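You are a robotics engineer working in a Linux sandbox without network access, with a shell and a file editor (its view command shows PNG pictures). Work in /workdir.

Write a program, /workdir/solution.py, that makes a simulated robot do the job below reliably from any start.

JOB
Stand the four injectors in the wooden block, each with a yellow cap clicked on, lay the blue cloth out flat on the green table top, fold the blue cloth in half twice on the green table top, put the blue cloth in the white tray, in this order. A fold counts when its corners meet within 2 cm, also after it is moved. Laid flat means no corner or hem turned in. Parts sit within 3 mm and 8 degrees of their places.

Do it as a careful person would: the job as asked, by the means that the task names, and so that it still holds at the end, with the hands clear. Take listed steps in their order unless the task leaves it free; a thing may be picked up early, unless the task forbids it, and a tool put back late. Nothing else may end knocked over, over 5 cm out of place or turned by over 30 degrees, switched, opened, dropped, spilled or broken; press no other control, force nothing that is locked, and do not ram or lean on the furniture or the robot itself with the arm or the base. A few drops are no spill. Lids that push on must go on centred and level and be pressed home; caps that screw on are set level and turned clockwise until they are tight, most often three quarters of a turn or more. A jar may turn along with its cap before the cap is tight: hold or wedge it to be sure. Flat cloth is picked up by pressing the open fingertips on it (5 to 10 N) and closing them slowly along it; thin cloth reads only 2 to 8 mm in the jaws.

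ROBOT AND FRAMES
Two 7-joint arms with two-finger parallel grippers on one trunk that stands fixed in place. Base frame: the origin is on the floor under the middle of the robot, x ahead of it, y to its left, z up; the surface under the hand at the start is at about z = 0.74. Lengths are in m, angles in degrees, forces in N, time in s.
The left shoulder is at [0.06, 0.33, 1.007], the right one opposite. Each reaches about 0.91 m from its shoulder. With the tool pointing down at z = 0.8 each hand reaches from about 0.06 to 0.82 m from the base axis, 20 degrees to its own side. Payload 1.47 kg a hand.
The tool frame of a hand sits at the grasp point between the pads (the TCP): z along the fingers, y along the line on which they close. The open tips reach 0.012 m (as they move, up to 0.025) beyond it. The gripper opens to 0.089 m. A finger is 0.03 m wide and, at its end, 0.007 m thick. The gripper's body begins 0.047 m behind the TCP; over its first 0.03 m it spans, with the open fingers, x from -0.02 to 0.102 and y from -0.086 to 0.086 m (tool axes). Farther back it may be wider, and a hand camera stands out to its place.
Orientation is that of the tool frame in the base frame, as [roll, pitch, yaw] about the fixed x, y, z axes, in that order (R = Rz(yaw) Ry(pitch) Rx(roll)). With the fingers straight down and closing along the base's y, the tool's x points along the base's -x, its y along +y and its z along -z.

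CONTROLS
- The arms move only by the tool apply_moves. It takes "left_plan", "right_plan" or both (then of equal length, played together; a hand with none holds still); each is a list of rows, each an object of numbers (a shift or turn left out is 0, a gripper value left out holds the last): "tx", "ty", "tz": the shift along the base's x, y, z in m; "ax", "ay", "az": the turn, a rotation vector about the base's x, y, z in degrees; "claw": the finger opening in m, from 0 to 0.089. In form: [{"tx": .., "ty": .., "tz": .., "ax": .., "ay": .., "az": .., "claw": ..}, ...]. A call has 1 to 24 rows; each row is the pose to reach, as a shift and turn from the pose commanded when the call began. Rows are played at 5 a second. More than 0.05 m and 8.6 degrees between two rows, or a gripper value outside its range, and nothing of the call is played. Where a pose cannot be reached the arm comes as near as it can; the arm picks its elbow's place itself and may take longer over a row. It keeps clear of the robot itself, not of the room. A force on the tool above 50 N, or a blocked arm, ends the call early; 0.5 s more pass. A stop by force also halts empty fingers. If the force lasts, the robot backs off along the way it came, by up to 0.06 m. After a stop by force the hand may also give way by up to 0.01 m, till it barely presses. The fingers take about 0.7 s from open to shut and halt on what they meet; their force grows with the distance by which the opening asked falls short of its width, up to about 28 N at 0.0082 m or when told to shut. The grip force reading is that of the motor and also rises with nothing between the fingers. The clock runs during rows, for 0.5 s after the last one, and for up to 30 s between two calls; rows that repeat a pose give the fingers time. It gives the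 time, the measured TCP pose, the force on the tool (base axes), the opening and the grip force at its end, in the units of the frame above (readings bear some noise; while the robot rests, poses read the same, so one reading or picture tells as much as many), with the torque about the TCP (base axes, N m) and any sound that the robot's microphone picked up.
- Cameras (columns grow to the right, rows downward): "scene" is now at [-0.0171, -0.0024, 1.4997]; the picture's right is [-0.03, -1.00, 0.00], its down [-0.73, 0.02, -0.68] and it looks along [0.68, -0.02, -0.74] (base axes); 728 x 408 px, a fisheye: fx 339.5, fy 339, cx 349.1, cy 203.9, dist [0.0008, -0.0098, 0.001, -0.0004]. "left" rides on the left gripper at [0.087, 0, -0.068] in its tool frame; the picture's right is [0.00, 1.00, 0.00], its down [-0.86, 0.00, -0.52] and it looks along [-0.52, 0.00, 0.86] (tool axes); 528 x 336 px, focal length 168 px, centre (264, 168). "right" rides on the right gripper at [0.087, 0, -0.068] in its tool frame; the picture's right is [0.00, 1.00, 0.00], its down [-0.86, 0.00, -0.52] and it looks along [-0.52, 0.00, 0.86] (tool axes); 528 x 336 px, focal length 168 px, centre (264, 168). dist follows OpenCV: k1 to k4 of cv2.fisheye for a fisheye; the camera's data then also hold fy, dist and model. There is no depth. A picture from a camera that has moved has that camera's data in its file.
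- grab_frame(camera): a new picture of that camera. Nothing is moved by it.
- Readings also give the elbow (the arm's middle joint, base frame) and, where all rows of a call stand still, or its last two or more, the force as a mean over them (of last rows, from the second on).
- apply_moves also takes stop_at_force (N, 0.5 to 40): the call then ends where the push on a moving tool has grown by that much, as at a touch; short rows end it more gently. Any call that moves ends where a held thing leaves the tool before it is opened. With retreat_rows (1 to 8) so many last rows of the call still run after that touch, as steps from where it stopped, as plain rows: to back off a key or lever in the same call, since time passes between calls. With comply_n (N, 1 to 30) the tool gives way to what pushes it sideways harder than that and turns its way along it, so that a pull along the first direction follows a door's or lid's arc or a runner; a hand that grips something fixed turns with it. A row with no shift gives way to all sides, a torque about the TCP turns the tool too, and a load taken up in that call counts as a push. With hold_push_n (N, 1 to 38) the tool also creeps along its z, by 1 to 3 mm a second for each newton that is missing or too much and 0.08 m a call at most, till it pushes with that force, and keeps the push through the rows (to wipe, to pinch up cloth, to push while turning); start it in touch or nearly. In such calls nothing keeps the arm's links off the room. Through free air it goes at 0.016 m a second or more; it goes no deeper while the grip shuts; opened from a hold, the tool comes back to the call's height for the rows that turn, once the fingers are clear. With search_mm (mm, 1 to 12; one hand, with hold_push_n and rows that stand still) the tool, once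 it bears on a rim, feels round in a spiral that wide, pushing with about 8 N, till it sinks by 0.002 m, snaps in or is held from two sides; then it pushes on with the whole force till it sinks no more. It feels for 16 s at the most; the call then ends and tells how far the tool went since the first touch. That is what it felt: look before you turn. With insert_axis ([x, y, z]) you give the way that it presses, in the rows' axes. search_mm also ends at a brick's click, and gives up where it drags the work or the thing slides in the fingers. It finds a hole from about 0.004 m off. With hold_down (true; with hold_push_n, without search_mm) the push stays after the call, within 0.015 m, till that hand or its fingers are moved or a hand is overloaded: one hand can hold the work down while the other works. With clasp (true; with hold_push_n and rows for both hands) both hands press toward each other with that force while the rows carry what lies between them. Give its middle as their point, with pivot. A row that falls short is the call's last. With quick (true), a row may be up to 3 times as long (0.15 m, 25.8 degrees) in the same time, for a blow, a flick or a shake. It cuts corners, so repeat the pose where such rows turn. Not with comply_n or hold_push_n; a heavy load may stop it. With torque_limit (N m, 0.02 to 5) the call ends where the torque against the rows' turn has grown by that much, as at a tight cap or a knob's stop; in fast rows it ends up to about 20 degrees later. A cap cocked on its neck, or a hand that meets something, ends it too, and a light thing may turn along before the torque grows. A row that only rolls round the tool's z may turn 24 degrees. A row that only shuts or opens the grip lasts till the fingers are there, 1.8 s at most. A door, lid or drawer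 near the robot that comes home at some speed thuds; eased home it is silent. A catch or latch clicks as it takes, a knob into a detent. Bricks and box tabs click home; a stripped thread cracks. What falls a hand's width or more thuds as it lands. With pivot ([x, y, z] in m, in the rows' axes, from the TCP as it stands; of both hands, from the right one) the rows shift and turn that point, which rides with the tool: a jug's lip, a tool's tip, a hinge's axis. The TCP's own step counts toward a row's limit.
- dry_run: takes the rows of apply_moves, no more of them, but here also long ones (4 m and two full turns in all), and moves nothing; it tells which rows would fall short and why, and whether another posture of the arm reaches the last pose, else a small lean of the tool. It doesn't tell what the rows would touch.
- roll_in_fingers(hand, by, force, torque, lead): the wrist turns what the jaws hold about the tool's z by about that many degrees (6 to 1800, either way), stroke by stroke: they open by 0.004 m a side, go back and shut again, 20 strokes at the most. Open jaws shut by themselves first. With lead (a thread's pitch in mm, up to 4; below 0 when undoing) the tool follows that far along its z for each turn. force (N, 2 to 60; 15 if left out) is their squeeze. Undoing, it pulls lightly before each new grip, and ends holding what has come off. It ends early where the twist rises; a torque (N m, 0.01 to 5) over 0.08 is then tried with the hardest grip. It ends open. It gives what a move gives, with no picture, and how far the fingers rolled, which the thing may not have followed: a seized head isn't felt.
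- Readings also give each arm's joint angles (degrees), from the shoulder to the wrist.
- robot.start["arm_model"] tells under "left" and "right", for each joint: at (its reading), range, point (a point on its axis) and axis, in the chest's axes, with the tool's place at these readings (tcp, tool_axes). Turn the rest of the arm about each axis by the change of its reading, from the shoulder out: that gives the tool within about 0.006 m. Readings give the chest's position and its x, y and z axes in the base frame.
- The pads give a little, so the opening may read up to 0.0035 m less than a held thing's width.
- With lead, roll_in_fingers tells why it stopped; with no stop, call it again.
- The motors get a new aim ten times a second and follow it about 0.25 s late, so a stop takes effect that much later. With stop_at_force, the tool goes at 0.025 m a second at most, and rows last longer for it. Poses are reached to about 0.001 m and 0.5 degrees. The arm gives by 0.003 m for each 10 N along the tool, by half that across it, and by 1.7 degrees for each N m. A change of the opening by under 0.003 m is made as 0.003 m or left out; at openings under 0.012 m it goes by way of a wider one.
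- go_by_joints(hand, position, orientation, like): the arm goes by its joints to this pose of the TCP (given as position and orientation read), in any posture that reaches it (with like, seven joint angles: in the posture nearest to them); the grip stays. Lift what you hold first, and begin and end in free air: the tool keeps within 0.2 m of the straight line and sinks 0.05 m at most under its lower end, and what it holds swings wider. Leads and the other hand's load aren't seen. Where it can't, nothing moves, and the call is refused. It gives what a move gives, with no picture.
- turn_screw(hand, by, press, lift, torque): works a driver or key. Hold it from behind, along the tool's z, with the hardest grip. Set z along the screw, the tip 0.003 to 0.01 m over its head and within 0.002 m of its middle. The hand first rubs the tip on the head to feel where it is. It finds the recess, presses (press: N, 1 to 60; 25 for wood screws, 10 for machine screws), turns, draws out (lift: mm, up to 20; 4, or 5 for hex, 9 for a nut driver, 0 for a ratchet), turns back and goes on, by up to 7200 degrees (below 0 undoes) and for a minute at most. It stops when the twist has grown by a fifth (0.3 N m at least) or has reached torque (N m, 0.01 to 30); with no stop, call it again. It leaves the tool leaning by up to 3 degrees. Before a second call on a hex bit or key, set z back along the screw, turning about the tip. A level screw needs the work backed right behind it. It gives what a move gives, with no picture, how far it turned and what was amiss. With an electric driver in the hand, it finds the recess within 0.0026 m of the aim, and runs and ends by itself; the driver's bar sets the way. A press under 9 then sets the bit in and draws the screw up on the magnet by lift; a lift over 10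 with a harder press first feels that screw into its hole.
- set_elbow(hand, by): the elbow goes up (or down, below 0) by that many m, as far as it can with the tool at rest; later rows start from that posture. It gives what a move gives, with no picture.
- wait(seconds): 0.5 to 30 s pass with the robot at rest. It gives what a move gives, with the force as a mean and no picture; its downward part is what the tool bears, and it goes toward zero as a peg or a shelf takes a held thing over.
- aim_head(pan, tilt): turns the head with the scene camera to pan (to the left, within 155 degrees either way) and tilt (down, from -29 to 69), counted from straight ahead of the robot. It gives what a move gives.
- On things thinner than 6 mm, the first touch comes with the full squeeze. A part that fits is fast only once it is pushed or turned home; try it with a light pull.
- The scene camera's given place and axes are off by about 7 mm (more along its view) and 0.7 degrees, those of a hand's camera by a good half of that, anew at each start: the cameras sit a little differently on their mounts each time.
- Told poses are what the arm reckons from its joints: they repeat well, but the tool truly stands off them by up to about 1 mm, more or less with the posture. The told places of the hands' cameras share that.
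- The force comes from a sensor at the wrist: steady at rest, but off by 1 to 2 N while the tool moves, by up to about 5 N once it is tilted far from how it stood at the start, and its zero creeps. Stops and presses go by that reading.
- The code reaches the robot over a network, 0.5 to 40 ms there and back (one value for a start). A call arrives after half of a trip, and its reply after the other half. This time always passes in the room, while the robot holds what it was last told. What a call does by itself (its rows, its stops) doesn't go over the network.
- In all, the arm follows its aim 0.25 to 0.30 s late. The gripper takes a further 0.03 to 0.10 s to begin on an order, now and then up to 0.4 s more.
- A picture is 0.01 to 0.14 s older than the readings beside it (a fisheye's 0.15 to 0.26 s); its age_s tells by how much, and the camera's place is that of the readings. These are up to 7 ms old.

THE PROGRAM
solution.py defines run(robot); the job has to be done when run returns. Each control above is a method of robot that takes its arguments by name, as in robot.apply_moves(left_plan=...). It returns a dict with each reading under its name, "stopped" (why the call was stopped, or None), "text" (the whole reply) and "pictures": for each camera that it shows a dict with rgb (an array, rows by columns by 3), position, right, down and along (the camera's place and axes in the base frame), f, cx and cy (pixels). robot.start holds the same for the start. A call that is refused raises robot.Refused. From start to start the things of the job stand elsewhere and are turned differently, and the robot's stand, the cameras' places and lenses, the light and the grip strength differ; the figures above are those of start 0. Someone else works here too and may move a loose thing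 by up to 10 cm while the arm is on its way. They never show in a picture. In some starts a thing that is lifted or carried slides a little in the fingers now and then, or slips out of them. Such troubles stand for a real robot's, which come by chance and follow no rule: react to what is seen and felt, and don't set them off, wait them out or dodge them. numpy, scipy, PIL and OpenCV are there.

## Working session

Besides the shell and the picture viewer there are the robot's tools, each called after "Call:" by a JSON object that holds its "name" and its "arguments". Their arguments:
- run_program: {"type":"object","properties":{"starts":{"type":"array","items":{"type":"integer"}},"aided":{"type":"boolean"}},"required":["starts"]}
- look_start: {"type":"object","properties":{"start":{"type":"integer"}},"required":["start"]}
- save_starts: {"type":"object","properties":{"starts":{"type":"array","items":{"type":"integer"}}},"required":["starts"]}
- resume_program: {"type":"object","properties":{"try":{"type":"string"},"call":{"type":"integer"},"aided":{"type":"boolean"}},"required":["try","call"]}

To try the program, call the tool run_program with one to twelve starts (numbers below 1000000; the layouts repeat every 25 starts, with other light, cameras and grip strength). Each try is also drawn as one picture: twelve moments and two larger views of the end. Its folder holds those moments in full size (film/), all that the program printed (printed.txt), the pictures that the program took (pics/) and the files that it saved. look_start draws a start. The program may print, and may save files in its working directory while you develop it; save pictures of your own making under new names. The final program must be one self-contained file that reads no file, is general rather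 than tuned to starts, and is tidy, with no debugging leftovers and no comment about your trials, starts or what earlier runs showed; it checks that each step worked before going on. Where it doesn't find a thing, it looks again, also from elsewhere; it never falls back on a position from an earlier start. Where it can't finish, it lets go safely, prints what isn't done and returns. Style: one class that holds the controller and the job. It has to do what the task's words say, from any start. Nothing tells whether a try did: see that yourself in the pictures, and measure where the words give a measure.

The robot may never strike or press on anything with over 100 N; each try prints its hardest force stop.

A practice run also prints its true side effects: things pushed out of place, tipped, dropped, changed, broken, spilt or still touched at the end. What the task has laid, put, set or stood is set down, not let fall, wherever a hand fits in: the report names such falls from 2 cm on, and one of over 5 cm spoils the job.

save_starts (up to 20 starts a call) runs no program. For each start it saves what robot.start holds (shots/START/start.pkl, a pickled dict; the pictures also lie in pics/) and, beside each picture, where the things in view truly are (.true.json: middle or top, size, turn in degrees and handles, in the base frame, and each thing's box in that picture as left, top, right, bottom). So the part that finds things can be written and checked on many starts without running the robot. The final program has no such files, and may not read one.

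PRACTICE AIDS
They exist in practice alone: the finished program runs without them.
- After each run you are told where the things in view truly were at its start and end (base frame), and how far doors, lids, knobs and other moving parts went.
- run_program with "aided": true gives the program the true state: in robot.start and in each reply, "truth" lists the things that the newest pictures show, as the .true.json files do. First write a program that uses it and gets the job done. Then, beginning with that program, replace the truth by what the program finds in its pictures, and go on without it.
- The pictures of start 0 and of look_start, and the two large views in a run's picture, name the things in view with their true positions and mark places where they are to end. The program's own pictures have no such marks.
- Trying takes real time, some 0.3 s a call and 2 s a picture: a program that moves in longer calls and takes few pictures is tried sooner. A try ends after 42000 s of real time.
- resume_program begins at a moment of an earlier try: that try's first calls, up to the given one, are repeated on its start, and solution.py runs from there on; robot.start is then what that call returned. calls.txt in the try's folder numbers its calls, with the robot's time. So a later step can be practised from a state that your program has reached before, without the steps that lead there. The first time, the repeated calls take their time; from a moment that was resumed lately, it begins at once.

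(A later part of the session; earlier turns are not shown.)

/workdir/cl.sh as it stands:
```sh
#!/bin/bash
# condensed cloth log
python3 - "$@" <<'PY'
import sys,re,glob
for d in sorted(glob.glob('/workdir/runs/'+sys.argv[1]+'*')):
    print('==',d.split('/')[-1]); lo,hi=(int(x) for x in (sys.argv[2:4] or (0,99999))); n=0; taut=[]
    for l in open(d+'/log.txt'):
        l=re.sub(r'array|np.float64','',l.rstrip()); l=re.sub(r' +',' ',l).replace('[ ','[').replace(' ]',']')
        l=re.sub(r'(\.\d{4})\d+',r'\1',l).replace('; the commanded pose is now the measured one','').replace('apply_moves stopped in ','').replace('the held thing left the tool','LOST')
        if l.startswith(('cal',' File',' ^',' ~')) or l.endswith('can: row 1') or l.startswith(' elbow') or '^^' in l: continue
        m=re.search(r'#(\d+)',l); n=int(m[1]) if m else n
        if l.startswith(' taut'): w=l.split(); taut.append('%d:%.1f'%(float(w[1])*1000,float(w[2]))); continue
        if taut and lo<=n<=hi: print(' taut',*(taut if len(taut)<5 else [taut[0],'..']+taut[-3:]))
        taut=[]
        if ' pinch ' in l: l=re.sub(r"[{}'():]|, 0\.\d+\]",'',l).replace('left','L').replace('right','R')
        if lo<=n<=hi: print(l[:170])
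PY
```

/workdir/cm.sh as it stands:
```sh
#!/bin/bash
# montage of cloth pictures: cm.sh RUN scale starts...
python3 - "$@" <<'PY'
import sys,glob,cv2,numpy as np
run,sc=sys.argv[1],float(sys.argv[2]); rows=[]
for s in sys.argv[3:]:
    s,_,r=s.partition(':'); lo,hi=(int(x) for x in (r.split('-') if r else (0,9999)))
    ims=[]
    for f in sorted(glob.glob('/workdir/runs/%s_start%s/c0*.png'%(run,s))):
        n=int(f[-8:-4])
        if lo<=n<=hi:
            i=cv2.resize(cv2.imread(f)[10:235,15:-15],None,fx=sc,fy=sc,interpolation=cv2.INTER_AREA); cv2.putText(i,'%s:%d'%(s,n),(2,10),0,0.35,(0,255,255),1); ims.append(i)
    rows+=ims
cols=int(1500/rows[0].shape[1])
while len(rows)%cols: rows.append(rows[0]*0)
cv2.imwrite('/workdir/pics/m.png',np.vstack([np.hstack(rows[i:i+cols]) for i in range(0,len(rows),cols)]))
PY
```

```bash
cd /workdir; cat dev/11_looking.py dev/dbg.py dev/ecommon.py; cat dev/fake.py
```

```text
    # ------------------------------------------------------------------ looking

    def view(self, hand):
        """A new picture of a hand's camera, with its pose and its colours set right."""
        self.call("wait", seconds=0.5)
        view = make_view(self.call("grab_frame", camera=hand)["pictures"][hand], self.mounts[hand], self.gains[hand])
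        if self.width(hand) < OPEN - 0.004:
            points, hidden = gripper_points(round(self.width(hand), 3)), np.zeros(view.free.shape, np.uint8)
            for side, low, high in product((1, -1), (-0.016,), (0.03,)):
                finger = points[(side * points[:, 1] >= 0) & (points[:, 2] > low) & (points[:, 2] < high)]
                cv2.fillConvexPoly(hidden, cv2.convexHull(project(view, placed(finger, [self.pose(hand)])[0]).astype(np.int32)), 1)
            hidden[250:] = 1
            view.free = view.free & (cv2.dilate(hidden, np.ones((9, 9), np.uint8)) == 0)
        return read_colours(view)

    def watch(self, hand, eye, targets, liked=None):
        """A view of some places from an eye point, or from as little above it as the hand's room allows."""
        room, now = obstacles(self.scene), self.axes(hand) if liked is None else liked
        best, body = (np.inf, None), np.vstack([gripper_points(width) for width in (0.0, 0.045, OPEN)])
        for rise in np.arange(0, 0.2, 0.025):
            place, options = np.asarray(eye, float) + UP * rise, []
            for yaw, pitch in product(range(-170, 180, 20), (0, -15, -30, -45)):
                axes = attitude(yaw, pitch)
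                camera = Record(place=place, axes=axes @ CAMERA_AXES, f=185.0, centre=np.array([264.0, 168.0]))
                missed = 1 - sample(gripper_mask(), project(camera, targets)).mean()
                turn = Rotation.from_matrix(axes @ now.T).magnitude()
                options.append((5 * missed + (0.15 if liked is None else 0.8) * turn + 12 * rise + 0.3 * attitude_costs(axes, self.azimuth(hand, place)), axes))
            for cost, axes in sorted(options, key=lambda option: option[0]):
                pose = (place - axes @ CAMERA_AT, axes)
                if cost < best[0] and clearance(room, placed(body, [pose]))[0] > 0.015:
                    effort = strain(self.posture(hand, *pose))
                    if effort < 1.1:
                        best = min(best, (cost + effort ** 2, pose), key=lambda option: option[0])
        if best[1] is not None:
            self.travel(hand, best[1], OPEN)
        return self.view(hand)

    def calibrate(self, hand, middle):
        """Find how the hand's camera sits on its mount, from views of the bare table."""
        azimuth, pictures = self.azimuth(hand, middle), []
        for twist, pitch, eye in ((-80, -20, (0.07, 0.0, 0.22)), (-45, -28, (-0.05, -0.04, 0.21)), (-25, 0, (0.04, -0.06, 0.18)),
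                                  (25, -28, (-0.04, 0.05, 0.25)), (40, 0, (0.08, 0.02, 0.19)), (80, -20, (-0.02, -0.05, 0.22))):
            axes = attitude(azimuth + twist, pitch)
            place = middle + eye - axes @ CAMERA_AT
            while strain(self.posture(hand, place, axes)) > 1.2 and apart(place, middle) < 0.3:
                place = place - heading(azimuth) * 0.02 * np.sign(apart(place, self.chest + self.models[hand].point[0]) - 0.45)
            self.travel(hand, (place, axes), OPEN)
            view = self.view(hand)
            pictures.append(dict(view.picture, rgb=view.rgb))
        self.mounts[hand], residual = mount_error(pictures, middle)
        if DEBUG: print('cal', hand, self.mounts[hand], residual)

    def park(self, hand):
        place = self.chest + [0.38, SIDE[hand] * 0.45, 0.08]
        self.travel(hand, (place, attitude(0)), OPEN)

    def set_up(self):
        """Get to know the cameras and the things that stay where they are."""
        scene, views = self.scene, []
        for hand in HANDS:
            self.swing(hand, self.chest + [0.42, 0.05 + SIDE[hand] * 0.29, 0.1], attitude(0, -30))
            self.grip(hand, OPEN)
        for hand in HANDS:
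            view = self.view(hand)
            shown = view.rgb[is_green(view.rgb) & view.free]
            if len(shown) < 2000:
                raise Trouble("the green table top is not in view")
            self.gains[hand] = TABLE_COLOUR / np.median(shown, axis=0)
            views.append(read_colours(make_view(view.picture, self.mounts[hand], self.gains[hand])))
        middle = at(self.chest + [0.55, 0, 0], scene.table)
        scene.edges = table_edges(views, middle)
        block = find_box(views, "block", middle + [0, 0.1, 0.062], (0.3, 0.5))
        bare = at(block.top + [0.03, -0.33, 0], scene.table)
        self.park("left")
        self.calibrate("right", bare)
        self.park("right")
        self.calibrate("left", bare)
        square = lattice((-0.12, 0, 0.2, 0.42), (-0.25, 0, 0.35), [-0.05])
        views = [self.watch("left", block.top + [0.1, side, 0.36], block.top + square) for side in (-0.15, 0.1)]
        scene.boxes = {"block": find_box(views, "block", block.top, 0.15),
                       "rack": find_box(views, "rack", at(block.top, scene.table + 0.06), 0.18, range(-40, 41, 4)),
                       "tray": find_box(views, "tray", at(block.top + [0.25, 0, 0], scene.table + 0.022), (0.15, 0.3), range(-44, 46, 4)),
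                       "basket": find_box(views, "basket", at(block.top + [0, 0.25, 0], scene.table + 0.045), 0.15, range(-24, 25, 4))}
        self.place_board()
        grid = level_grid(bare + [0, -0.25, 0.02], 0.28, 0.005)
        cloth = grid[ndimage.binary_opening(evidence(views, "blue", grid)[0] > 0.4, iterations=2)]
        if len(cloth):
            scene.heaps = [make_box((cloth.min(axis=0) + cloth.max(axis=0)) / 2 + UP * 0.03, 0.0, np.ptp(cloth, axis=0) + [0.02, 0.02, 0.05])]

    def place_board(self):
        scene, rack = self.scene, self.scene.boxes["rack"]
        board = make_box(rack.top - RACK_ON_BOARD * rack.turn[:, 0] - UP * SIZES["rack"][2], rack.yaw, SIZES["board"])
        scene.boxes["board"] = board
        scene.area = (board.top[:2] + [0.03, -0.17], np.array([0.22, 0.35]))

    def follow_box(self, views, name, reach):
        """Bring a box up to date, on the level where it shows best."""
        old, table = self.scene.boxes[name], self.scene.table
        levels = (table + 0.062, table + 0.05) if name == "block" else (old.top[2],)
        finds = [find_box(views, name, at(old.top, level), reach, old.yaw + np.arange(-32, 33, 4)) for level in levels]
        found = max(finds, key=lambda box: box.match + box.clearness + 0.1 * (box.top[2] == old.top[2]))
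        if found.match > 0.25:
            self.scene.boxes[name] = found

    def survey(self):
        """Find the block, the injectors and the caps anew, looking from more places while some are missing."""
        scene, views = self.scene, []
        eyes = [(0.02, -0.41), (0.02, -0.3), (0.02, -0.17), (0.045, -0.04), (0.045, 0.07), (-0.09, 0.05),
                (-0.08, -0.08), (0.14, 0.0), (-0.03, 0.14), (-0.08, -0.25), (0.12, -0.25)]
        if self.position("left")[1] > scene.boxes["board"].top[1] - 0.1:
            eyes[:6] = eyes[5::-1]
        for eye in eyes:
            board = scene.boxes["board"]
            targets = board.top + lattice(np.linspace(-0.14, 0.16, 5), eye[1] + np.linspace(-0.13, 0.08, 4), [0]) @ board.turn.T
            views.append(self.watch("left", board.top + board.turn @ at(eye, 0.24), targets, attitude(-90, -15)))
            if len(views) in (6, 8, 11):
                self.read_scene(views)
                if len(scene.things) == 8:
                    break

    def read_scene(self, views):
        scene = self.scene
        self.follow_box(views, "rack", 0.11)
        self.follow_box(views, "block", 0.13)
        self.place_board()
        for view in views:
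            prepare(view, scene)
        known, scene.views, scene.things = [thing.seat for thing in scene.things], views, []
        for name in ("block", "rack"):
            for index, hole in enumerate(holes_of(scene.boxes[name])):
                filled = clutter(views, hole) > (0.22 if (name, index) in known else 0.27)
                capped = name == "block" and evidence(views, "cap", hole + lattice((-0.004, 0.004), (-0.004, 0.004), [0.048]))[0].mean() > 0.55
                for kind, height, there in (("injector", 0.002, filled), ("cap", 0.043, filled and capped)):
                    if there:
                        scene.things.append(make_thing(kind, hole + UP * height, UP, (name, index)))
                        claim(views, scene.things[-1])
        for kind in PROFILES:
            scene.things += find_loose(views, scene, kind, max(4 - len(self.things(kind)), 0))

    def things(self, kind, seat=None):
        """The things of a kind: all, those in the block or the rack, or the loose ones."""
        return [thing for thing in self.scene.things if thing.kind == kind and seat in (None, thing.seat[0])]

    def look_closer(self, thing, eyes):
        """Fit a thing anew to views from close by; tell whether it is still there."""
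        scene = self.scene
        views = [self.watch("left", thing.place + eye, thing.place + lattice((-0.035, 0.035), (-0.035, 0.035), [0])) for eye in eyes]
        return self.refit(thing, views + sorted(scene.views, key=lambda view: apart(view.place, thing.place))[:2])

    def refit(self, thing, views):
        scene = self.scene
        for view in views:
            prepare(view, scene)
        for other in scene.things:
            if other is not thing:
                claim(views, other)
        if thing.kind == "cap":
            found = fit_cap(views, scene, [(thing.place, level) for level in supports(scene, thing.place)])
        else:
            found = fit_injector(views, scene, thing)
        if DEBUG and (not found.sound or np.linalg.norm(found.place - thing.place) > 0.003 or found.axis @ thing.axis < 0.99): print('  refit', thing.kind, found.place - thing.place, found.axis, 'mis %.2f sure %.2f' % (found.misfit, found.sure), found.sound)
        if found.sound and np.linalg.norm(found.place - thing.place) < 0.03:
            vars(thing).update(vars(found), examined=True)
            return True
        self.doubted.append(thing.place)
        return sum(np.linalg.norm(place - thing.place) < 0.008 for place in self.doubted) > 1

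import time, pickle, builtins, os
np.set_printoptions(precision=4,suppress=True,linewidth=200,legacy='1.25')
_log=open('log.txt','w')
def print(*a,**k): builtins.print(*a,file=_log,flush=True,**k)
START=int(os.getcwd().split('start')[-1]) if 'start' in os.getcwd() else 0
DEBUG=1
class Dbg(Job):
    truth=None; n=0; limit=900; dumps=0
    def call(s,name,**k):
        s.n+=1
        if s.n>s.limit: raise RuntimeError('call limit')
        o=Job.call(s,name,**k)
        if o.get('truth'):
            s.truth=o['truth']
            for t in s.truth: s.seen[t['name'],tuple(t.get('centre',()))]=t
        if o.get('stopped') and not k.get('stop_at_force'): print('  #%d STOP'%s.n,name,o['stopped'])
        for line in o['text'].split('\n'):
            if line.strip() and line!='taken' and not line.startswith(('stopped in','left_','right_','clock','chest','head pan','left joints','right joints','truth')): print('  #%d TEXT'%s.n,line[:300])
        return o
    def follow(s,paths,**k):
        ok=Job.follow(s,paths,**k)
        if not ok and not s.state.get('stopped'):
            for h in paths: print('  #%d SHORT'%s.n,h,paths[h][-1][0],s.position(h),s.joints(h))
        return ok
    def true(s,n): return [t for t in (s.truth or s.robot.start.get('truth') or []) if t['name']==n]
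    def survey(s):
        Job.survey(s); sc=s.scene; b=sc.boxes['board'].top
        T=[t for t in s.seen.values()] if s.truth else []
        I=lambda v:'(%s)'%','.join('%d'%round(x) for x in v)
        out=[]
        for t in sc.things:
            if t.seat[0]=='loose':
                e=''
                c=[x for x in T if t.kind in x['name'] and 'board' not in x['name']]
                if c:
                    x=min(c,key=lambda x:np.linalg.norm(t.place-x['centre'])); d=np.linalg.norm(t.place-x['centre'])
                    if 0.03>d>0.0045: e+='!err%d'%(d*1000)
                    if abs(np.degrees(np.arccos(np.clip(t.axis[2],-1,1)))-x['tilt'])>12 and d<0.03: e+='!tilt%d'%x['tilt']
                out.append(t.kind[0]+I((t.place-b)*1000)+('^' if t.axis[2]>.9 else 'v' if t.axis[2]<-.9 else '%d'%bearing(t.axis))+e)
        print('#%d S%d blk%s%.0f'%(s.n,len(sc.views),I((sc.boxes['block'].top-b)[:2]*1000),sc.boxes['block'].yaw),''.join(t.kind[0]+t.seat[0][0]+str(t.seat[1]) for t in sc.things if t.seat[0]!='loose'),*out)
        if s.dumps<getattr(s,'maxdumps',0) or len(sc.things)!=8 and s.dumps<3:
            s.dumps+=1; pickle.dump(dict(pics=[v.picture for v in sc.views],mount=s.mounts['left'],gain=s.gains['left'],truth=T,boxes=sc.boxes,edges=sc.edges,area=sc.area,heaps=sc.heaps,things=sc.things),open('survey%d.pkl'%s.n,'wb'))
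        s.seen={}; s.save()
    def save(s):
        sc=Record(**{k:v for k,v in vars(s.scene).items() if k!='views'})
        pickle.dump(dict({k:v for k,v in vars(s).items() if k not in ('robot','state','scene','seen','truth','n','limit','cloth')},scene=sc),open('st%d.pkl'%s.n,'wb'))
    def load(s,f): vars(s).update(pickle.load(open('/workdir/runs/'+f+'.pkl','rb')))
    def take(s,p):
        A=lambda m:'(%d,%d,%d)'%tuple(Rotation.from_matrix(m@DOWN).as_euler('ZYX',degrees=True).round()); I=lambda v:'(%s)'%','.join('%d'%round(x*1000) for x in v); b=s.scene.boxes['board'].top
        print('  #%d TAKE'%s.n,p.thing.kind[0]+I(p.thing.place-b),'c%.1f'%p.cost,A(p.axes),'->',A(p.axes_there),I(p.goal.place-b),'E'*p.hold.endwise,I([p.hold.along,p.hold.local[0],p.hold.opening]))
        return Job.take(s,p)
    seen={}
    def pic(s,c): return s.call('grab_frame',camera=c)['pictures'][c]
    def see_cloth(s,*a,**k):
        c=Job.see_cloth(s,*a,**k); t=s.true('blue cloth'); I=lambda v:'(%s)'%','.join('%d'%round(x*1000) for x in v)
        print('#%d %.0fs CLOTH %.3f'%(s.n,s.state['clock'],c.share),*[I((k-s.spot)[:2]) for k in c.corners],'|',*([t[0]['lies_open'],t[0]['top_z']]+[I(k-s.spot) for k in t[0]['own_corners']] if t else []))
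        g=level_grid(s.spot,(0.25,0.3),0.002); im=from_above(c.views[-1],g)[0].clip(0,255).astype(np.uint8).copy(); P=lambda p:tuple(int(x) for x in ((np.array(p)-g[0,0])[1::-1]/0.002).round())
        for k in c.corners: cv2.circle(im,P(k),2,(255,255,0),1)
        for k in (t[0]['own_corners'] if t else []): cv2.circle(im,P(k),1,(255,0,0),-1)
        cv2.imwrite('c%04d.png'%s.n,im[::-1,::-1,::-1]); s.save()
        return c
    def cl(s,tag='',cam='scene'):
        s.pic(cam)
        for c in s.true('blue cloth'):
            print('#%d %.0f %s'%(s.n,s.state['clock'],tag),*['(%s)'%','.join('%d'%round(x*1000) for x in k-s.spot) for k in c['own_corners']],'w',s.width('left'),s.width('right'))
            return np.array(c['own_corners'])
def spread(k): return max(np.linalg.norm(a-b) for a in k for b in k)
# kinematic stand-in: exec after off.py
VERB=0
class Refused(Exception): pass
class Fake:
    Refused=Refused
    def __init__(s):
        s.start=R.start; s.j=Job(R); s.q={h:s.j.joints(h) for h in HANDS}; s.p={h:s.j.pose(h) for h in HANDS}; s.w={h:OPEN for h in HANDS}; s.t=0; s.n=0; s.scene=None; s.tag=''; s.rep={}
        for h in HANDS: s.q[h]=s.j.posture(h,*s.p[h])
    def note(s,k,v,big=True):
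        d=s.rep.setdefault(s.tag,{}); d[k]=(max if big else min)(d.get(k,v),v)
    def reply(s,stopped=None,**k):
        s.n+=1; o=dict(text='',stopped=stopped,clock=s.t,**k)
        for h in HANDS:
            o.update({h+'_position':s.p[h][0],h+'_orientation':Rotation.from_matrix(s.p[h][1]).as_euler('xyz',degrees=True),h+'_joint angles':s.q[h],h+'_gripper_width':max(s.w[h],0.0025),h+'_force':np.zeros(3)})
        return o
    def check(s):
        B={h:placed(gripper_points(round(s.w[h],3)),[s.p[h]])[0] for h in HANDS}
        if np.linalg.norm(s.p['left'][0]-s.p['right'][0])<0.45:
            from scipy.spatial import cKDTree
            g=cKDTree(B['left']).query(B['right'])[0].min(); s.note('gap',g,False)
            if g<0.012 and VERB: print('   gap',s.tag,g,[(s.p[h][0],A(s.p[h][1])) for h in HANDS])
        for h in HANDS:
            q=s.q[h]; s.note('J4'+h[0],q[3]); s.note('J6'+h[0],q[5],False); s.note('J7'+h[0],abs(q[6])); s.note('J5'+h[0],abs(q[4]))
            if s.scene is not None and s.scene.boxes:
                room=obstacles(s.scene); room.floor=0.7; s.note('clr',clearance(room,B[h][None])[0],False)
    def apply_moves(s,left_plan=None,right_plan=None,**k):
        P={h:p for h,p in zip(HANDS,(left_plan,right_plan)) if p}; p0=dict(s.p); last={h:np.zeros(6) for h in P}
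        for rows in zip(*P.values()):
            for h,r in zip(P,rows):
                v=np.array([r.get(x,0) for x in ('tx','ty','tz','ax','ay','az')],float)
                if np.linalg.norm((v-last[h])[:3])>0.05 or np.degrees((Rotation.from_rotvec(v[3:],degrees=True)*Rotation.from_rotvec(last[h][3:],degrees=True).inv()).magnitude())>8.6: raise Refused('step')
                last[h]=v; pose=(p0[h][0]+v[:3],spin(np.radians(v[3:]))@p0[h][1]); s.w[h]=r.get('claw',s.w[h])
                q=s.j.posture(h,*pose,s.q[h])
                if q is None: print('   UNREACH',s.tag,h,pose[0],A(pose[1])); return s.reply('reach')
                s.q[h],s.p[h]=q,pose
            s.t+=0.2; s.note('t',s.t); s.check()
        s.t+=0.5; return s.reply()
    def go_by_joints(s,hand,position,like,orientation):
        print('   swing',s.tag,hand,np.round(position,2)); s.q[hand]=np.array(like); s.p[hand]=(np.array(position),Rotation.from_euler('xyz',orientation,degrees=True).as_matrix()); s.t+=3; return s.reply()
    def wait(s,seconds): s.t+=seconds; return s.reply()
    def set_elbow(s,**k): return s.reply()
    def grab_frame(s,camera):
        p,a=s.p[camera]; c=a@CAMERA_AXES
        return s.reply(pictures={camera:dict(rgb=np.zeros((336,528,3),np.uint8),position=p+a@CAMERA_AT,right=c[:,0],down=c[:,1],along=c[:,2],f=168,cx=264,cy=168)})
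    def report(s):
        t=0
        for k,d in s.rep.items():
            bad=[ '%s=%.3g'%(n,v) for n,v in d.items() if (n[:2]=='J4' and v>160) or (n[:2]=='J6' and v<22) or (n[:2]=='J7' and v>170) or (n[:2]=='J5' and v>120) or (n=='gap' and v<0.035) or (n=='clr' and v<0.008)]
            print('  ',k,'%.0fs'%(d.get('t',t)-t),*bad); t=d.get('t',t)
def shape(j,poly):
    """a cloth record from a polygon given relative to the spot"""
    poly=np.array(poly,float)+j.spot[:2]; P=lambda p:p
    v=Record(place=at(poly.mean(0),2.74),axes=np.array([[0,-1,0],[-1,0,0],[0,0,-1.]]).T,f=1000.,centre=np.array([500.,500]),free=np.ones((1000,1000),np.float32))
    m=np.zeros((1000,1000),np.float32); cv2.fillPoly(m,[project(v,np.c_[poly,np.full(len(poly),0.743)]).round().astype(np.int32)],1); v.maps={'cloth':m}
    c=find_cloth([v],j.scene); c.views=[v]; return c
def fakejob(bx,by,tray=(0.28,-0.06)):
    j=synth(bx,by,[],tray=tray); f=Fake(); j.robot=f; j.state=f.reply(); f.scene=j.scene
    j.scene.things=[make_thing('injector',h+UP*0.005,UP,('block',i)) for i,h in enumerate(holes_of(j.scene.boxes['block']))]
    j.spot=np.array([bx+0.012,by-0.36,0.74]); j.queue=[]
    def see(*a,**k):
        c=shape(j,j.queue.pop(0)); globals()['_fc']=c
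        old=globals()['find_cloth']; globals()['find_cloth']=lambda *a:c
        try: return Job.see_cloth(j,*a,**k)
        finally: globals()['find_cloth']=old
    j.see_cloth=see; j.n=0
    return j,f
```

```bash
cd /workdir; ./cl.sh 031_start5 100 400 | head -60; ls runs/031_start5/pics | tail -30; ./cm.sh 031 1.3 5:100-400 3:100-400
```

```text
== 031_start5
 taut 175:0.0 .. 196:0.4 199:0.9 201:1.4
#114 204s CLOTH 0.449 (-148,-227) (-140,-233) (-40,117) (-120,133) | 0.47 0.763 (-134,-228,13) (73,-13,4) (-109,218,23) (64,-28,2)
 #119 pinch R [0.519, -0.065, 358, 0.0011
tri True
 taut 104:0.0 .. 125:0.0 128:0.4 131:1.5
lay True
#142 258s CLOTH 0.943 (-134,-177) (120,-151) (158,155) (-148,135) | 0.91 0.756 (-138,-177,1) (-149,140,1) (162,155,11) (75,-134,1)
 #148 pinch L [0.365, 0.064, -41, 0.0, R [0.376, -0.205, 51, 0.0029
relay False
#157 295s CLOTH 0.921 (-134,-177) (114,-153) (146,161) (-162,123) | 0.89 0.758 (-139,-178,1) (-163,127,1) (149,161,7) (71,-134,1)
 #163 pinch L [0.483, 0.073, -90, 0.0029, R [0.482, -0.198, -90, 0.0029
#166 320 hang1 (100,-165,68) (103,148,46) (106,172,52) (85,-138,49) w 0.0029 0.0029
#178 345s CLOTH 0.555 (-114,-157) (58,-139) (36,171) (-118,155) | 0.54 0.756 (22,-166,5) (39,149,1) (39,172,8) (59,-144,1)
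 #185 SHORT left 0.4849 [0.4833 -0.0408 0.7883] [49.6 31.4 -9.2 105.4 6.6 44. -137.4]
 #185 pinch L [0.483, -0.041, -174, 0.0044
#190 380 hang2 (-54,-181,29) (-53,-221,66) (-68,-220,59) (-56,-183,46) w 0.004 0.0883
#192 383 laid2 (-88,-96,1) (-61,-73,8) (-76,-85,11) (-87,-63,8) w 0.004 0.0883
#202 402s CLOTH 0.289 (-86,-97) (72,-103) (96,21) (-52,69) | 0.28 0.775 (-88,-97,1) (-60,-74,8) (-75,-86,12) (-86,-64,9)
 #208 SHORT left 0.4936 [0.4919 -0.0116 0.7889] [35.2 29.1 3.4 108.6 -2.1 42.7 21.6]
 #208 pinch L [0.492, -0.012, -18, 0.0036
#210 422 lift (-89,-49,1) (-60,-14,5) (-77,-25,9) (-86,-26,6) w 0.0036 0.0883
#212 427 intray (164,251,6) (191,290,9) (180,275,17) (164,262,8) w 0.0036 0.0883
tray [0.263 0.3141 0.022] -5.3725
#217 435s CLOTH 0.306 (166,251) (278,217) (350,381) (186,417) | 0.28 0.776 (164,250,6) (191,288,9) (180,273,17) (164,262,8)
DONE 217 435.4 1308.7578
139_right.json
139_right.png
168_right.json
168_right.png
171_right.json
171_right.png
185_right.json
185_right.png
189_right.json
189_right.png
199_scene.json
199_scene.png
208_right.json
208_right.png
212_right.json
212_right.png
226_scene.json
226_scene.png
228_scene.json
228_scene.png
235_right.json
235_right.png
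238_right.json
238_right.png
247_scene.json
247_scene.png
249_scene.json
249_scene.png
254_left.json
254_left.png
```

View /workdir/pics/m.png

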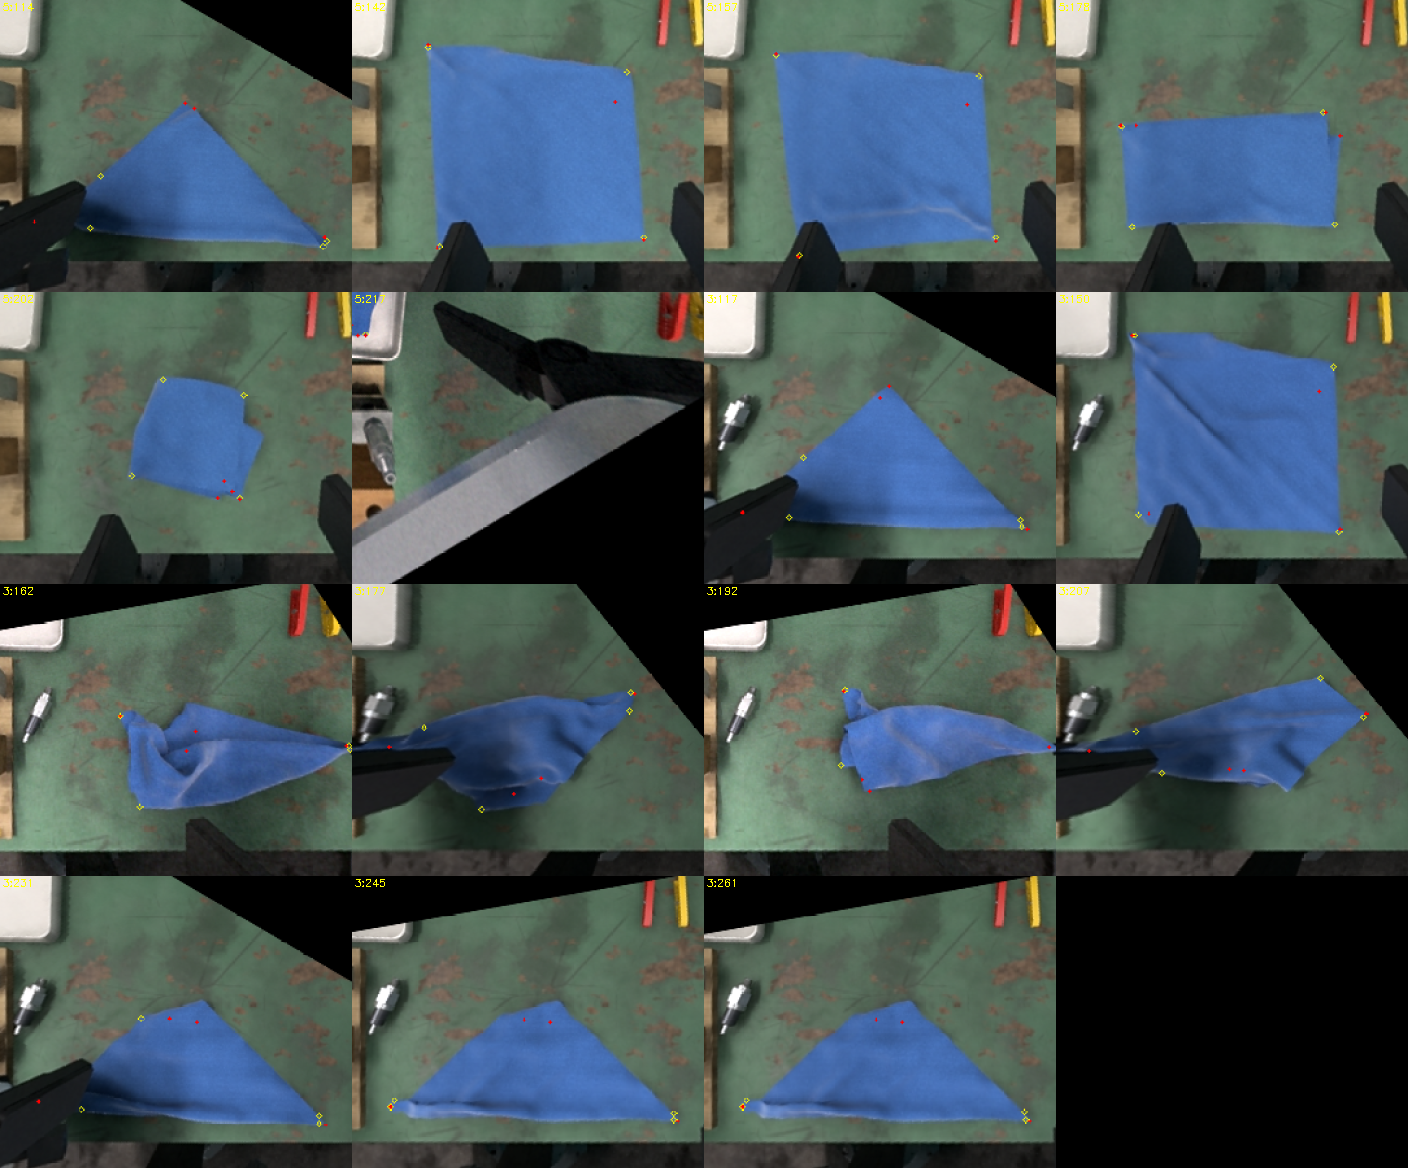

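```bash
cd /workdir; ls runs | tr '\n' ' '; echo; for r in 016 017 018 019 020 021; do for d in runs/${r}_*; do echo == $d; (cat $d/log.txt 2>/dev/null || cat $d/printed.txt) | cut -c1-170 | head -24; done; done 2>&1 | head -120
```

```text
002_start0 003_start0 004_start1 004_start2 004_start5 005_start1 005_start5 006_start1 006_start2 006_start5 006_start7 007_start1 007_start2 007_start5 007_start7 008_start5 009_start7 010_start5 011_start5 012_start5 013_start5 014_start5 015_start5 016_start5 017_start5 018_start5 019_start5 020_start5 021_start0 021_start1 021_start10 021_start11 021_start12 021_start2 021_start3 021_start4 021_start6 021_start7 021_start8 021_start9 022_start1 023_start1 024_start13 024_start5 025_start2 026_start25 026_start27 026_start28 026_start29 026_start31 026_start32 026_start33 026_start34 026_start35 026_start36 026_start37 026_start39 027_start26 027_start27 027_start28 027_start29 027_start37 027_start39 028_start52 028_start53 028_start54 028_start60 028_start62 028_start64 029_start53 029_start54 029_start60 029_start62 029_start64 030_start1 030_start13 030_start4 030_start5 030_start6 030_start8 031_start1 031_start13 031_start2 031_start3 031_start4 031_start5 031_start6 031_start8 
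== runs/016_start5
#1 95.4 start [[0.663, -0.226, 0.748], [0.389, -0.214, 0.761], [0.377, 0.094, 0.744], [0.678, 0.084, 0.741]] 0.95 0.761 w 0.0395 0.0401
[ 0.1 -0.3 -0.1]
#5 100.8 swept [[0.663, -0.226, 0.748], [0.382, -0.219, 0.756], [0.377, 0.094, 0.744], [0.678, 0.084, 0.741]] 0.95 0.759 w 0.0395 0.0
[ 0.611  -0.1647  0.7663] [-0.1  0.  -0.2]
[ 0.6684 -0.2321  0.7656] [-1.4  1.3  2.2]
#12 111.7 swept [[0.694, -0.227, 0.743], [0.4, -0.226, 0.756], [0.38, 0.086, 0.743], [0.687, 0.068, 0.741]] 0.93 0.756 w 0.0 0.0
  #13 SHORT left (array([0.48 , 0.335, 1.   ]), array([0., 0., 0.])) [0.4774 0.337  0.9944] [0. 0. 0.] [-13.8, -11.4, 12.0, 124.3, 2.3, 66.6, -2.8]
  #13 SHORT right ([0.43000000000000005, -0.065, 0.94], (0, -28, 0)) [ 0.4296 -0.0641  0.939 ] [  0. -28.   0.] [35.4, -12.4, 5.2, 142.5, -32.3, 32.4, 65.6]
#14 115.0 end [[0.694, -0.228, 0.744], [0.4, -0.226, 0.756], [0.379, 0.085, 0.744], [0.687, 0.069, 0.741]] 0.94 0.756 w 0.0 0.0
39.96540546417236
== runs/017_start5
#1 115.1 start [[0.694, -0.228, 0.744], [0.4, -0.226, 0.756], [0.379, 0.085, 0.744], [0.687, 0.069, 0.741]] 0.94 0.756 w 0.0 0.0
   #5 t 1.1 3.0 [(array([0.5343, 0.0569, 0.7671]), np.float64(6.7), 0.0025, 24.5), (array([ 0.5445, -0.2085,  0.7658]), np.float64(8.0), 0.0025, 23.4)]
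  #6 SHORT left (array([0.56  , 0.0569, 0.95  ]), array([-90.,   0.,   0.])) [0.5588 0.0579 0.9452] [-90.   0.   0.] [4.2, 22.1, 29.0, 94.9, -11.5, 65.9, -53.8]
  #6 SHORT right (array([ 0.56  , -0.2085,  0.95  ]), array([-90.,   0.,   0.])) [ 0.5574 -0.2096  0.9438] [-90.   0.   0.] [20.3, 9.3, -7.0, 109.5, 0.8, 61.4, 102.8]
#7 127.0 hang [[0.567, -0.233, 0.781], [0.538, -0.218, 0.785], [0.549, 0.091, 0.781], [0.555, 0.08, 0.786]] 0.1 0.934 w 0.0025 0.0025
#9 130.6 laid [[0.541, -0.233, 0.744], [0.525, -0.224, 0.741], [0.521, 0.092, 0.741], [0.53, 0.082, 0.741]] 0.45 0.764 w 0.0025 0.0025
#13 135.8 fold1 [[0.541, -0.233, 0.744], [0.525, -0.224, 0.741], [0.521, 0.092, 0.741], [0.53, 0.082, 0.741]] 0.46 0.769 w 0.0395 0.0395
[[ 0.396  0.086  0.742]
 [ 0.399 -0.223  0.741]
 [ 0.541 -0.233  0.744]
 [ 0.521  0.092  0.741]]
   #19 t 1.1 4.4 [(array([ 0.5133, -0.0718,  0.7699]), np.float64(8.0), 0.0112, 27.5), (array([ 0.3965, -0.0694,  0.7672]), np.float64(8.3), 0.0036, 28.0)]
#21 154.3 hang2 [[0.532, -0.143, 0.776], [0.481, -0.122, 0.774], [0.505, -0.127, 0.761], [0.546, -0.134, 0.798]] 0.08 0.943 w 0.0112 0.0032
#23 157.1 laid2 [[0.54, -0.106, 0.741], [0.479, -0.113, 0.742], [0.505, -0.112, 0.742], [0.548, -0.069, 0.757]] 0.26 0.775 w 0.0112 0.0032
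#28 166.1 fold2 [[0.54, -0.107, 0.741], [0.479, -0.114, 0.742], [0.505, -0.112, 0.742], [0.549, -0.069, 0.756]] 0.27 0.781 w 0.0401 0.0405
0.08438601779915918
122.45643854141235
== runs/018_start5
#1 135.8 start [[0.541, -0.233, 0.744], [0.525, -0.224, 0.741], [0.521, 0.092, 0.741], [0.53, 0.082, 0.741]] 0.46 0.769 w 0.0395 0.0395
   #4 t 1.7 3.5 [(array([ 0.4715, -0.0699,  0.7664]), np.float64(7.1), 0.012, 26.0)]
#6 145.4 hang2 [[0.549, -0.098, 0.793], [0.473, -0.147, 0.741], [0.481, -0.01, 0.741], [0.519, -0.064, 0.803]] 0.15 0.953 w 0.0395 0.0116
#9 148.4 hang2 [[0.557, -0.149, 0.782], [0.498, -0.075, 0.741], [0.557, -0.045, 0.741], [0.592, -0.117, 0.79]] 0.14 0.942 w 0.0395 0.0112
#11 151.9 laid2 [[0.503, -0.141, 0.741], [0.5, -0.071, 0.741], [0.554, -0.041, 0.741], [0.557, -0.113, 0.741]] 0.25 0.796 w 0.0395 0.0025
#16 158.4 fold2 [[0.497, -0.147, 0.741], [0.5, -0.071, 0.741], [0.553, -0.041, 0.741], [0.555, -0.113, 0.741]] 0.27 0.795 w 0.0395 0.0203
0.11988327656516568
65.48392987251282
== runs/019_start5
#1 135.8 start [[0.541, -0.233, 0.744], [0.525, -0.224, 0.741], [0.521, 0.092, 0.741], [0.53, 0.082, 0.741]] 0.46 0.769 w 0.0395 0.0395
   #4 t 1.1 3.8 [(array([ 0.4807, -0.0749,  0.7662]), np.float64(6.7), 0.0032, 27.2)]
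#6 145.8 hang2 [[0.559, -0.101, 0.801], [0.525, -0.077, 0.799], [0.551, -0.091, 0.793], [0.543, -0.063, 0.804]] 0.1 0.952 w 0.0395 0.0032
#9 148.8 hang2 [[0.554, -0.156, 0.789], [0.58, -0.124, 0.787], [0.566, -0.15, 0.78], [0.592, -0.142, 0.791]] 0.1 0.94 w 0.0395 0.0032
#11 151.8 laid2 [[0.528, -0.162, 0.741], [0.541, -0.12, 0.754], [0.528, -0.134, 0.742], [0.573, -0.133, 0.741]] 0.24 0.781 w 0.0395 0.0032
#16 158.2 fold2 [[0.528, -0.162, 0.741], [0.542, -0.12, 0.753], [0.529, -0.135, 0.743], [0.574, -0.133, 0.741]] 0.24 0.782 w 0.0395 0.0203
0.05437830449729003
79.3185305595398
== runs/020_start5
#2 151.8 tilt [[0.645, -0.135, 0.774], [0.671, -0.108, 0.777], [0.66, -0.135, 0.773], [0.685, -0.111, 0.783]] 0.11 0.919 w 0.0395 0.0032
#5 154.3 mid [[0.584, -0.108, 0.741], [0.626, -0.11, 0.744], [0.637, -0.133, 0.741], [0.644, -0.118, 0.742]] 0.22 0.833 w 0.0395 0.0032
#7 155.9 laid2 [[0.535, -0.14, 0.741], [0.54, -0.108, 0.749], [0.551, -0.131, 0.741], [0.537, -0.135, 0.742]] 0.28 0.776 w 0.0395 0.0032
#12 162.5 fold2 [[0.536, -0.14, 0.741], [0.541, -0.108, 0.749], [0.553, -0.13, 0.741], [0.538, -0.135, 0.742]] 0.29 0.776 w 0.0395 0.0203
0.033361654635224565
47.48738217353821
== runs/021_start0
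  #33 TEXT left hand out of reach, approached as far as the arm can: row 8 (row 8: the arm would meet the robot's body; short by 0.013 m and 2.0 degrees)
  #33 SHORT left (array([0.3099, 0.345 , 0.9116]), array([  0., -25.,   0.])) [0.3146 0.3327 0.9111] [  1.6 -24.9   0.2] [-16.0, -76.7, 23.9, 181.2, 31.7, 51.7, -18.4]
  #51 TEXT left hand out of reach, approached as far as the arm can: row 13 (row 13: the arm would meet the robot's body; short by 0.01 m and 5.0 degrees)
  #51 SHORT left (array([0.3566, 0.425 , 0.9004]), array([  0., -45.,   0.])) [0.3618 0.4175 0.9008] [ -4.7 -42.6   0. ] [4.3, -60.6, -63.6, 180.7, -64.6, 17.7, 0.8]
59.79932188987732
== runs/021_start1
  #13 TEXT right hand out of reach, approached as far as the arm can: row 1 (row 1: joint 5, 7 at its end (1 is at the shoulder); short by 0.013 m and 7.0 degrees)
  #13 SHORT right (array([ 0.4929, -0.089 ,  0.852 ]), array([29.1099,  0.    ,  0.    ])) [ 0.4233 -0.126   0.8516] [ 29.1099 -40.       0.    ] [28.4, -3.1, 0.2, 143.3,
  #16 TEXT right hand out of reach, approached as far as the arm can: row 11 (row 11: joint 1, 5 at its end (1 is at the shoulder); short by 0.007 m and 6.0 degrees)
  #16 SHORT right (array([ 0.5148, -0.1276,  0.8663]), array([109.1099, -20.    ,   0.    ])) [ 0.5075 -0.1285  0.8657] [103.6 -21.5  -0.3] [174.6, -41.4, -151.4, 82.4, -
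  #19 TEXT right hand out of reach, approached as far as the arm can: row 11 (row 11: joint 3, 5 at its end (1 is at the shoulder); short by 0.016 m and 6.0 degrees)
  #19 SHORT right ([0.42, -0.42, 1.05], (0, 0, 0)) [ 0.4402 -0.3447  1.0019] [27.1 -6.9  1.4] [165.3, -6.5, -170.3, 102.7, -175.9, -65.8, 146.2]
53.786354541778564
== runs/021_start10
  #48 TEXT left hand out of reach, approached as far as the arm can: row 10 (row 10: joint 6, 7 at its end (1 is at the shoulder); short by 0.003 m and 4.0 degrees)
  #48 SHORT left (array([0.47 , 0.192, 0.912]), array([-90.,   0.,   0.])) [0.4594 0.2021 0.9115] [-71.6  -5.4   0.2] [143.7, -77.7, -74.7, 109.5, 106.3, -94.5, -175.3]
  #51 TEXT left hand out of reach, approached as far as the arm can: row 11 (row 11: the arm would meet the robot's body; short by 0.014 m and 7.0 degrees)
  #51 SHORT left (array([0.3566, 0.325 , 0.9004]), array([  0., -45.,   0.])) [0.3652 0.3147 0.9015] [ -6.5091 -41.4      0.0182] [88.1, -66.7, -52.0, 174.6, 85.1, -67.0,
56.526920795440674
== runs/021_start11
== runs/021_start12
  #48 TEXT left hand out of reach, approached as far as the arm can: row 10 (row 10: joint 6, 7 at its end (1 is at the shoulder); short by 0.003 m and 4.0 degrees)
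  #48 SHORT left (array([0.47 , 0.192, 0.912]), array([-90.,   0.,   0.])) [0.459  0.2023 0.9115] [-71.7  -5.3  -0.1] [143.8, -77.8, -74.7, 109.2, 106.4, -94.8, -175.5]
  #51 TEXT left hand out of reach, approached as far as the arm can: row 11 (row 11: the arm would meet the robot's body; short by 0.015 m and 7.0 degrees)
  #51 SHORT left (array([0.3566, 0.325 , 0.9004]), array([  0., -45.,   0.])) [0.3656 0.3141 0.9014] [ -6.5182 -41.3909  -0.0091] [88.4, -67.6, -52.5, 174.6, 84.6, -67.5,
55.183995962142944
== runs/021_start2
  #48 TEXT left hand out of reach, approached as far as the arm can: row 10 (row 10: joint 6, 7 at its end (1 is at the shoulder); short by 0.003 m and 4.0 degrees)
  #48 SHORT left (array([0.47 , 0.192, 0.912]), array([-90.,   0.,   0.])) [0.458  0.2032 0.9114] [-71.5  -5.2   0.1] [143.5, -77.5, -74.8, 109.7, 106.6, -94.5, -175.3]
  #51 TEXT left hand out of reach, approached as far as the arm can: row 11 (row 11: the arm would meet the robot's body; short by 0.014 m and 7.0 degrees)
  #51 SHORT left (array([0.3566, 0.325 , 0.9004]), array([  0., -45.,   0.])) [0.3647 0.3144 0.9014] [ -6.5    -41.3818   0.0091] [88.6, -66.6, -52.2, 174.8, 84.7, -67.5,
53.69381666183472
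== runs/021_start3
  #48 TEXT left hand out of reach, approached as far as the arm can: row 11 (row 11: joint 6, 7 at its end (1 is at the shoulder); short by 0.006 m and 8.0 degrees)
  #48 SHORT left (array([0.47 , 0.142, 0.912]), array([-90.,   0.,   0.])) [0.4606 0.1501 0.9112] [-75.      -4.1667   0.    ] [153.6, -76.0, -77.4, 103.2, 106.0, -94.6, 
  #51 TEXT left hand out of reach, approached as far as the arm can: row 11 (row 11: the arm would meet the robot's body; short by 0.012 m and 6.0 degrees)
  #51 SHORT left (array([0.3566, 0.275 , 0.9004]), array([  0., -45.,   0.])) [0.3638 0.2665 0.9017] [ -5.7 -42.2  -0.1] [102.3, -55.5, -53.5, 174.2, 83.1, -68.2, -67.4]
55.16096329689026
== runs/021_start4
56.77418303489685
== runs/021_start6
  #48 TEXT left hand out of reach, approached as far as the arm can: row 12 (row 12: joint 6, 7 at its end (1 is at the shoulder); short by 0.006 m and 7.0 degrees)
59.076910972595215
== runs/021_start7
  #32 TEXT left hand out of reach, approached as far as the arm can: row 2 (row 2: joint 6 at its end (1 is at the shoulder); short by 0.009 m and 1.0 degrees)
  #32 SHORT left (array([ 0.4656, -0.064 ,  0.926 ]), array([ 40.3228, -20.    ,   0.    ])) [ 0.4646 -0.0624  0.9185] [ 40.3228 -20.       0.    ] [48.8, 66.9, 22.9, 25.
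  #48 TEXT left hand out of reach, approached as far as the arm can: row 9 (row 9: joint 6, 7 at its end (1 is at the shoulder); short by 0.004 m and 4.0 degrees)
  #48 SHORT left (array([0.52 , 0.192, 0.912]), array([-90.,   0.,   0.])) [0.5045 0.2068 0.912 ] [-63.9  -7.5   0.5] [146.4, -78.8, -75.6, 99.3, 102.6, -94.7, -175.4]
55.1994104385376
== runs/021_start8
== runs/021_start9
  #32 TEXT left hand out of reach, approached as far as the arm can: row 2 (row 2: joint 6 at its end (1 is at the shoulder); short by 0.009 m and 1.0 degrees)
  #32 SHORT left (array([ 0.4126, -0.1095,  0.9259]), array([ 33.2212, -20.    ,   0.    ])) [ 0.4123 -0.1087  0.9168] [ 33.2212 -20.       0.    ] [55.2, 67.8, 27.7, 24.
  #48 TEXT left hand out of reach, approached as far as the arm can: row 11 (row 11: joint 6, 7 at its end (1 is at the shoulder); short by 0.007 m and 8.0 degrees)
  #48 SHORT left (array([0.47 , 0.142, 0.912]), array([-90.,   0.,   0.])) [0.4607 0.1502 0.9114] [-75.      -4.1667   0.    ] [153.5, -76.2, -77.1, 103.1, 106.1, -94.5, 
  #51 TEXT left hand out of reach, approached as far as the arm can: row 11 (row 11: the arm would meet the robot's body; short by 0.011 m and 6.0 degrees)
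  #51 SHORT left (array([0.3566, 0.275 , 0.9004]), array([  0., -45.,   0.])) [0.3634 0.2659 0.9014] [ -5.1 -42.   -0.1] [103.0, -55.1, -53.8, 174.0, 83.3, -68.6, -66.5]
55.383851289749146
```

```bash
cd /workdir; python3 - <<'E'
import cv2,numpy as np
a=[cv2.imread('runs/031_start5/pics/%s.png'%n) for n in ('208_right','235_right')]
a=[cv2.resize(i[40:280,130:400],None,fx=2.6,fy=2.6,interpolation=cv2.INTER_CUBIC) for i in a]
cv2.imwrite('pics/m.png',np.hstack(a))
E
```

```text
(no output)
```

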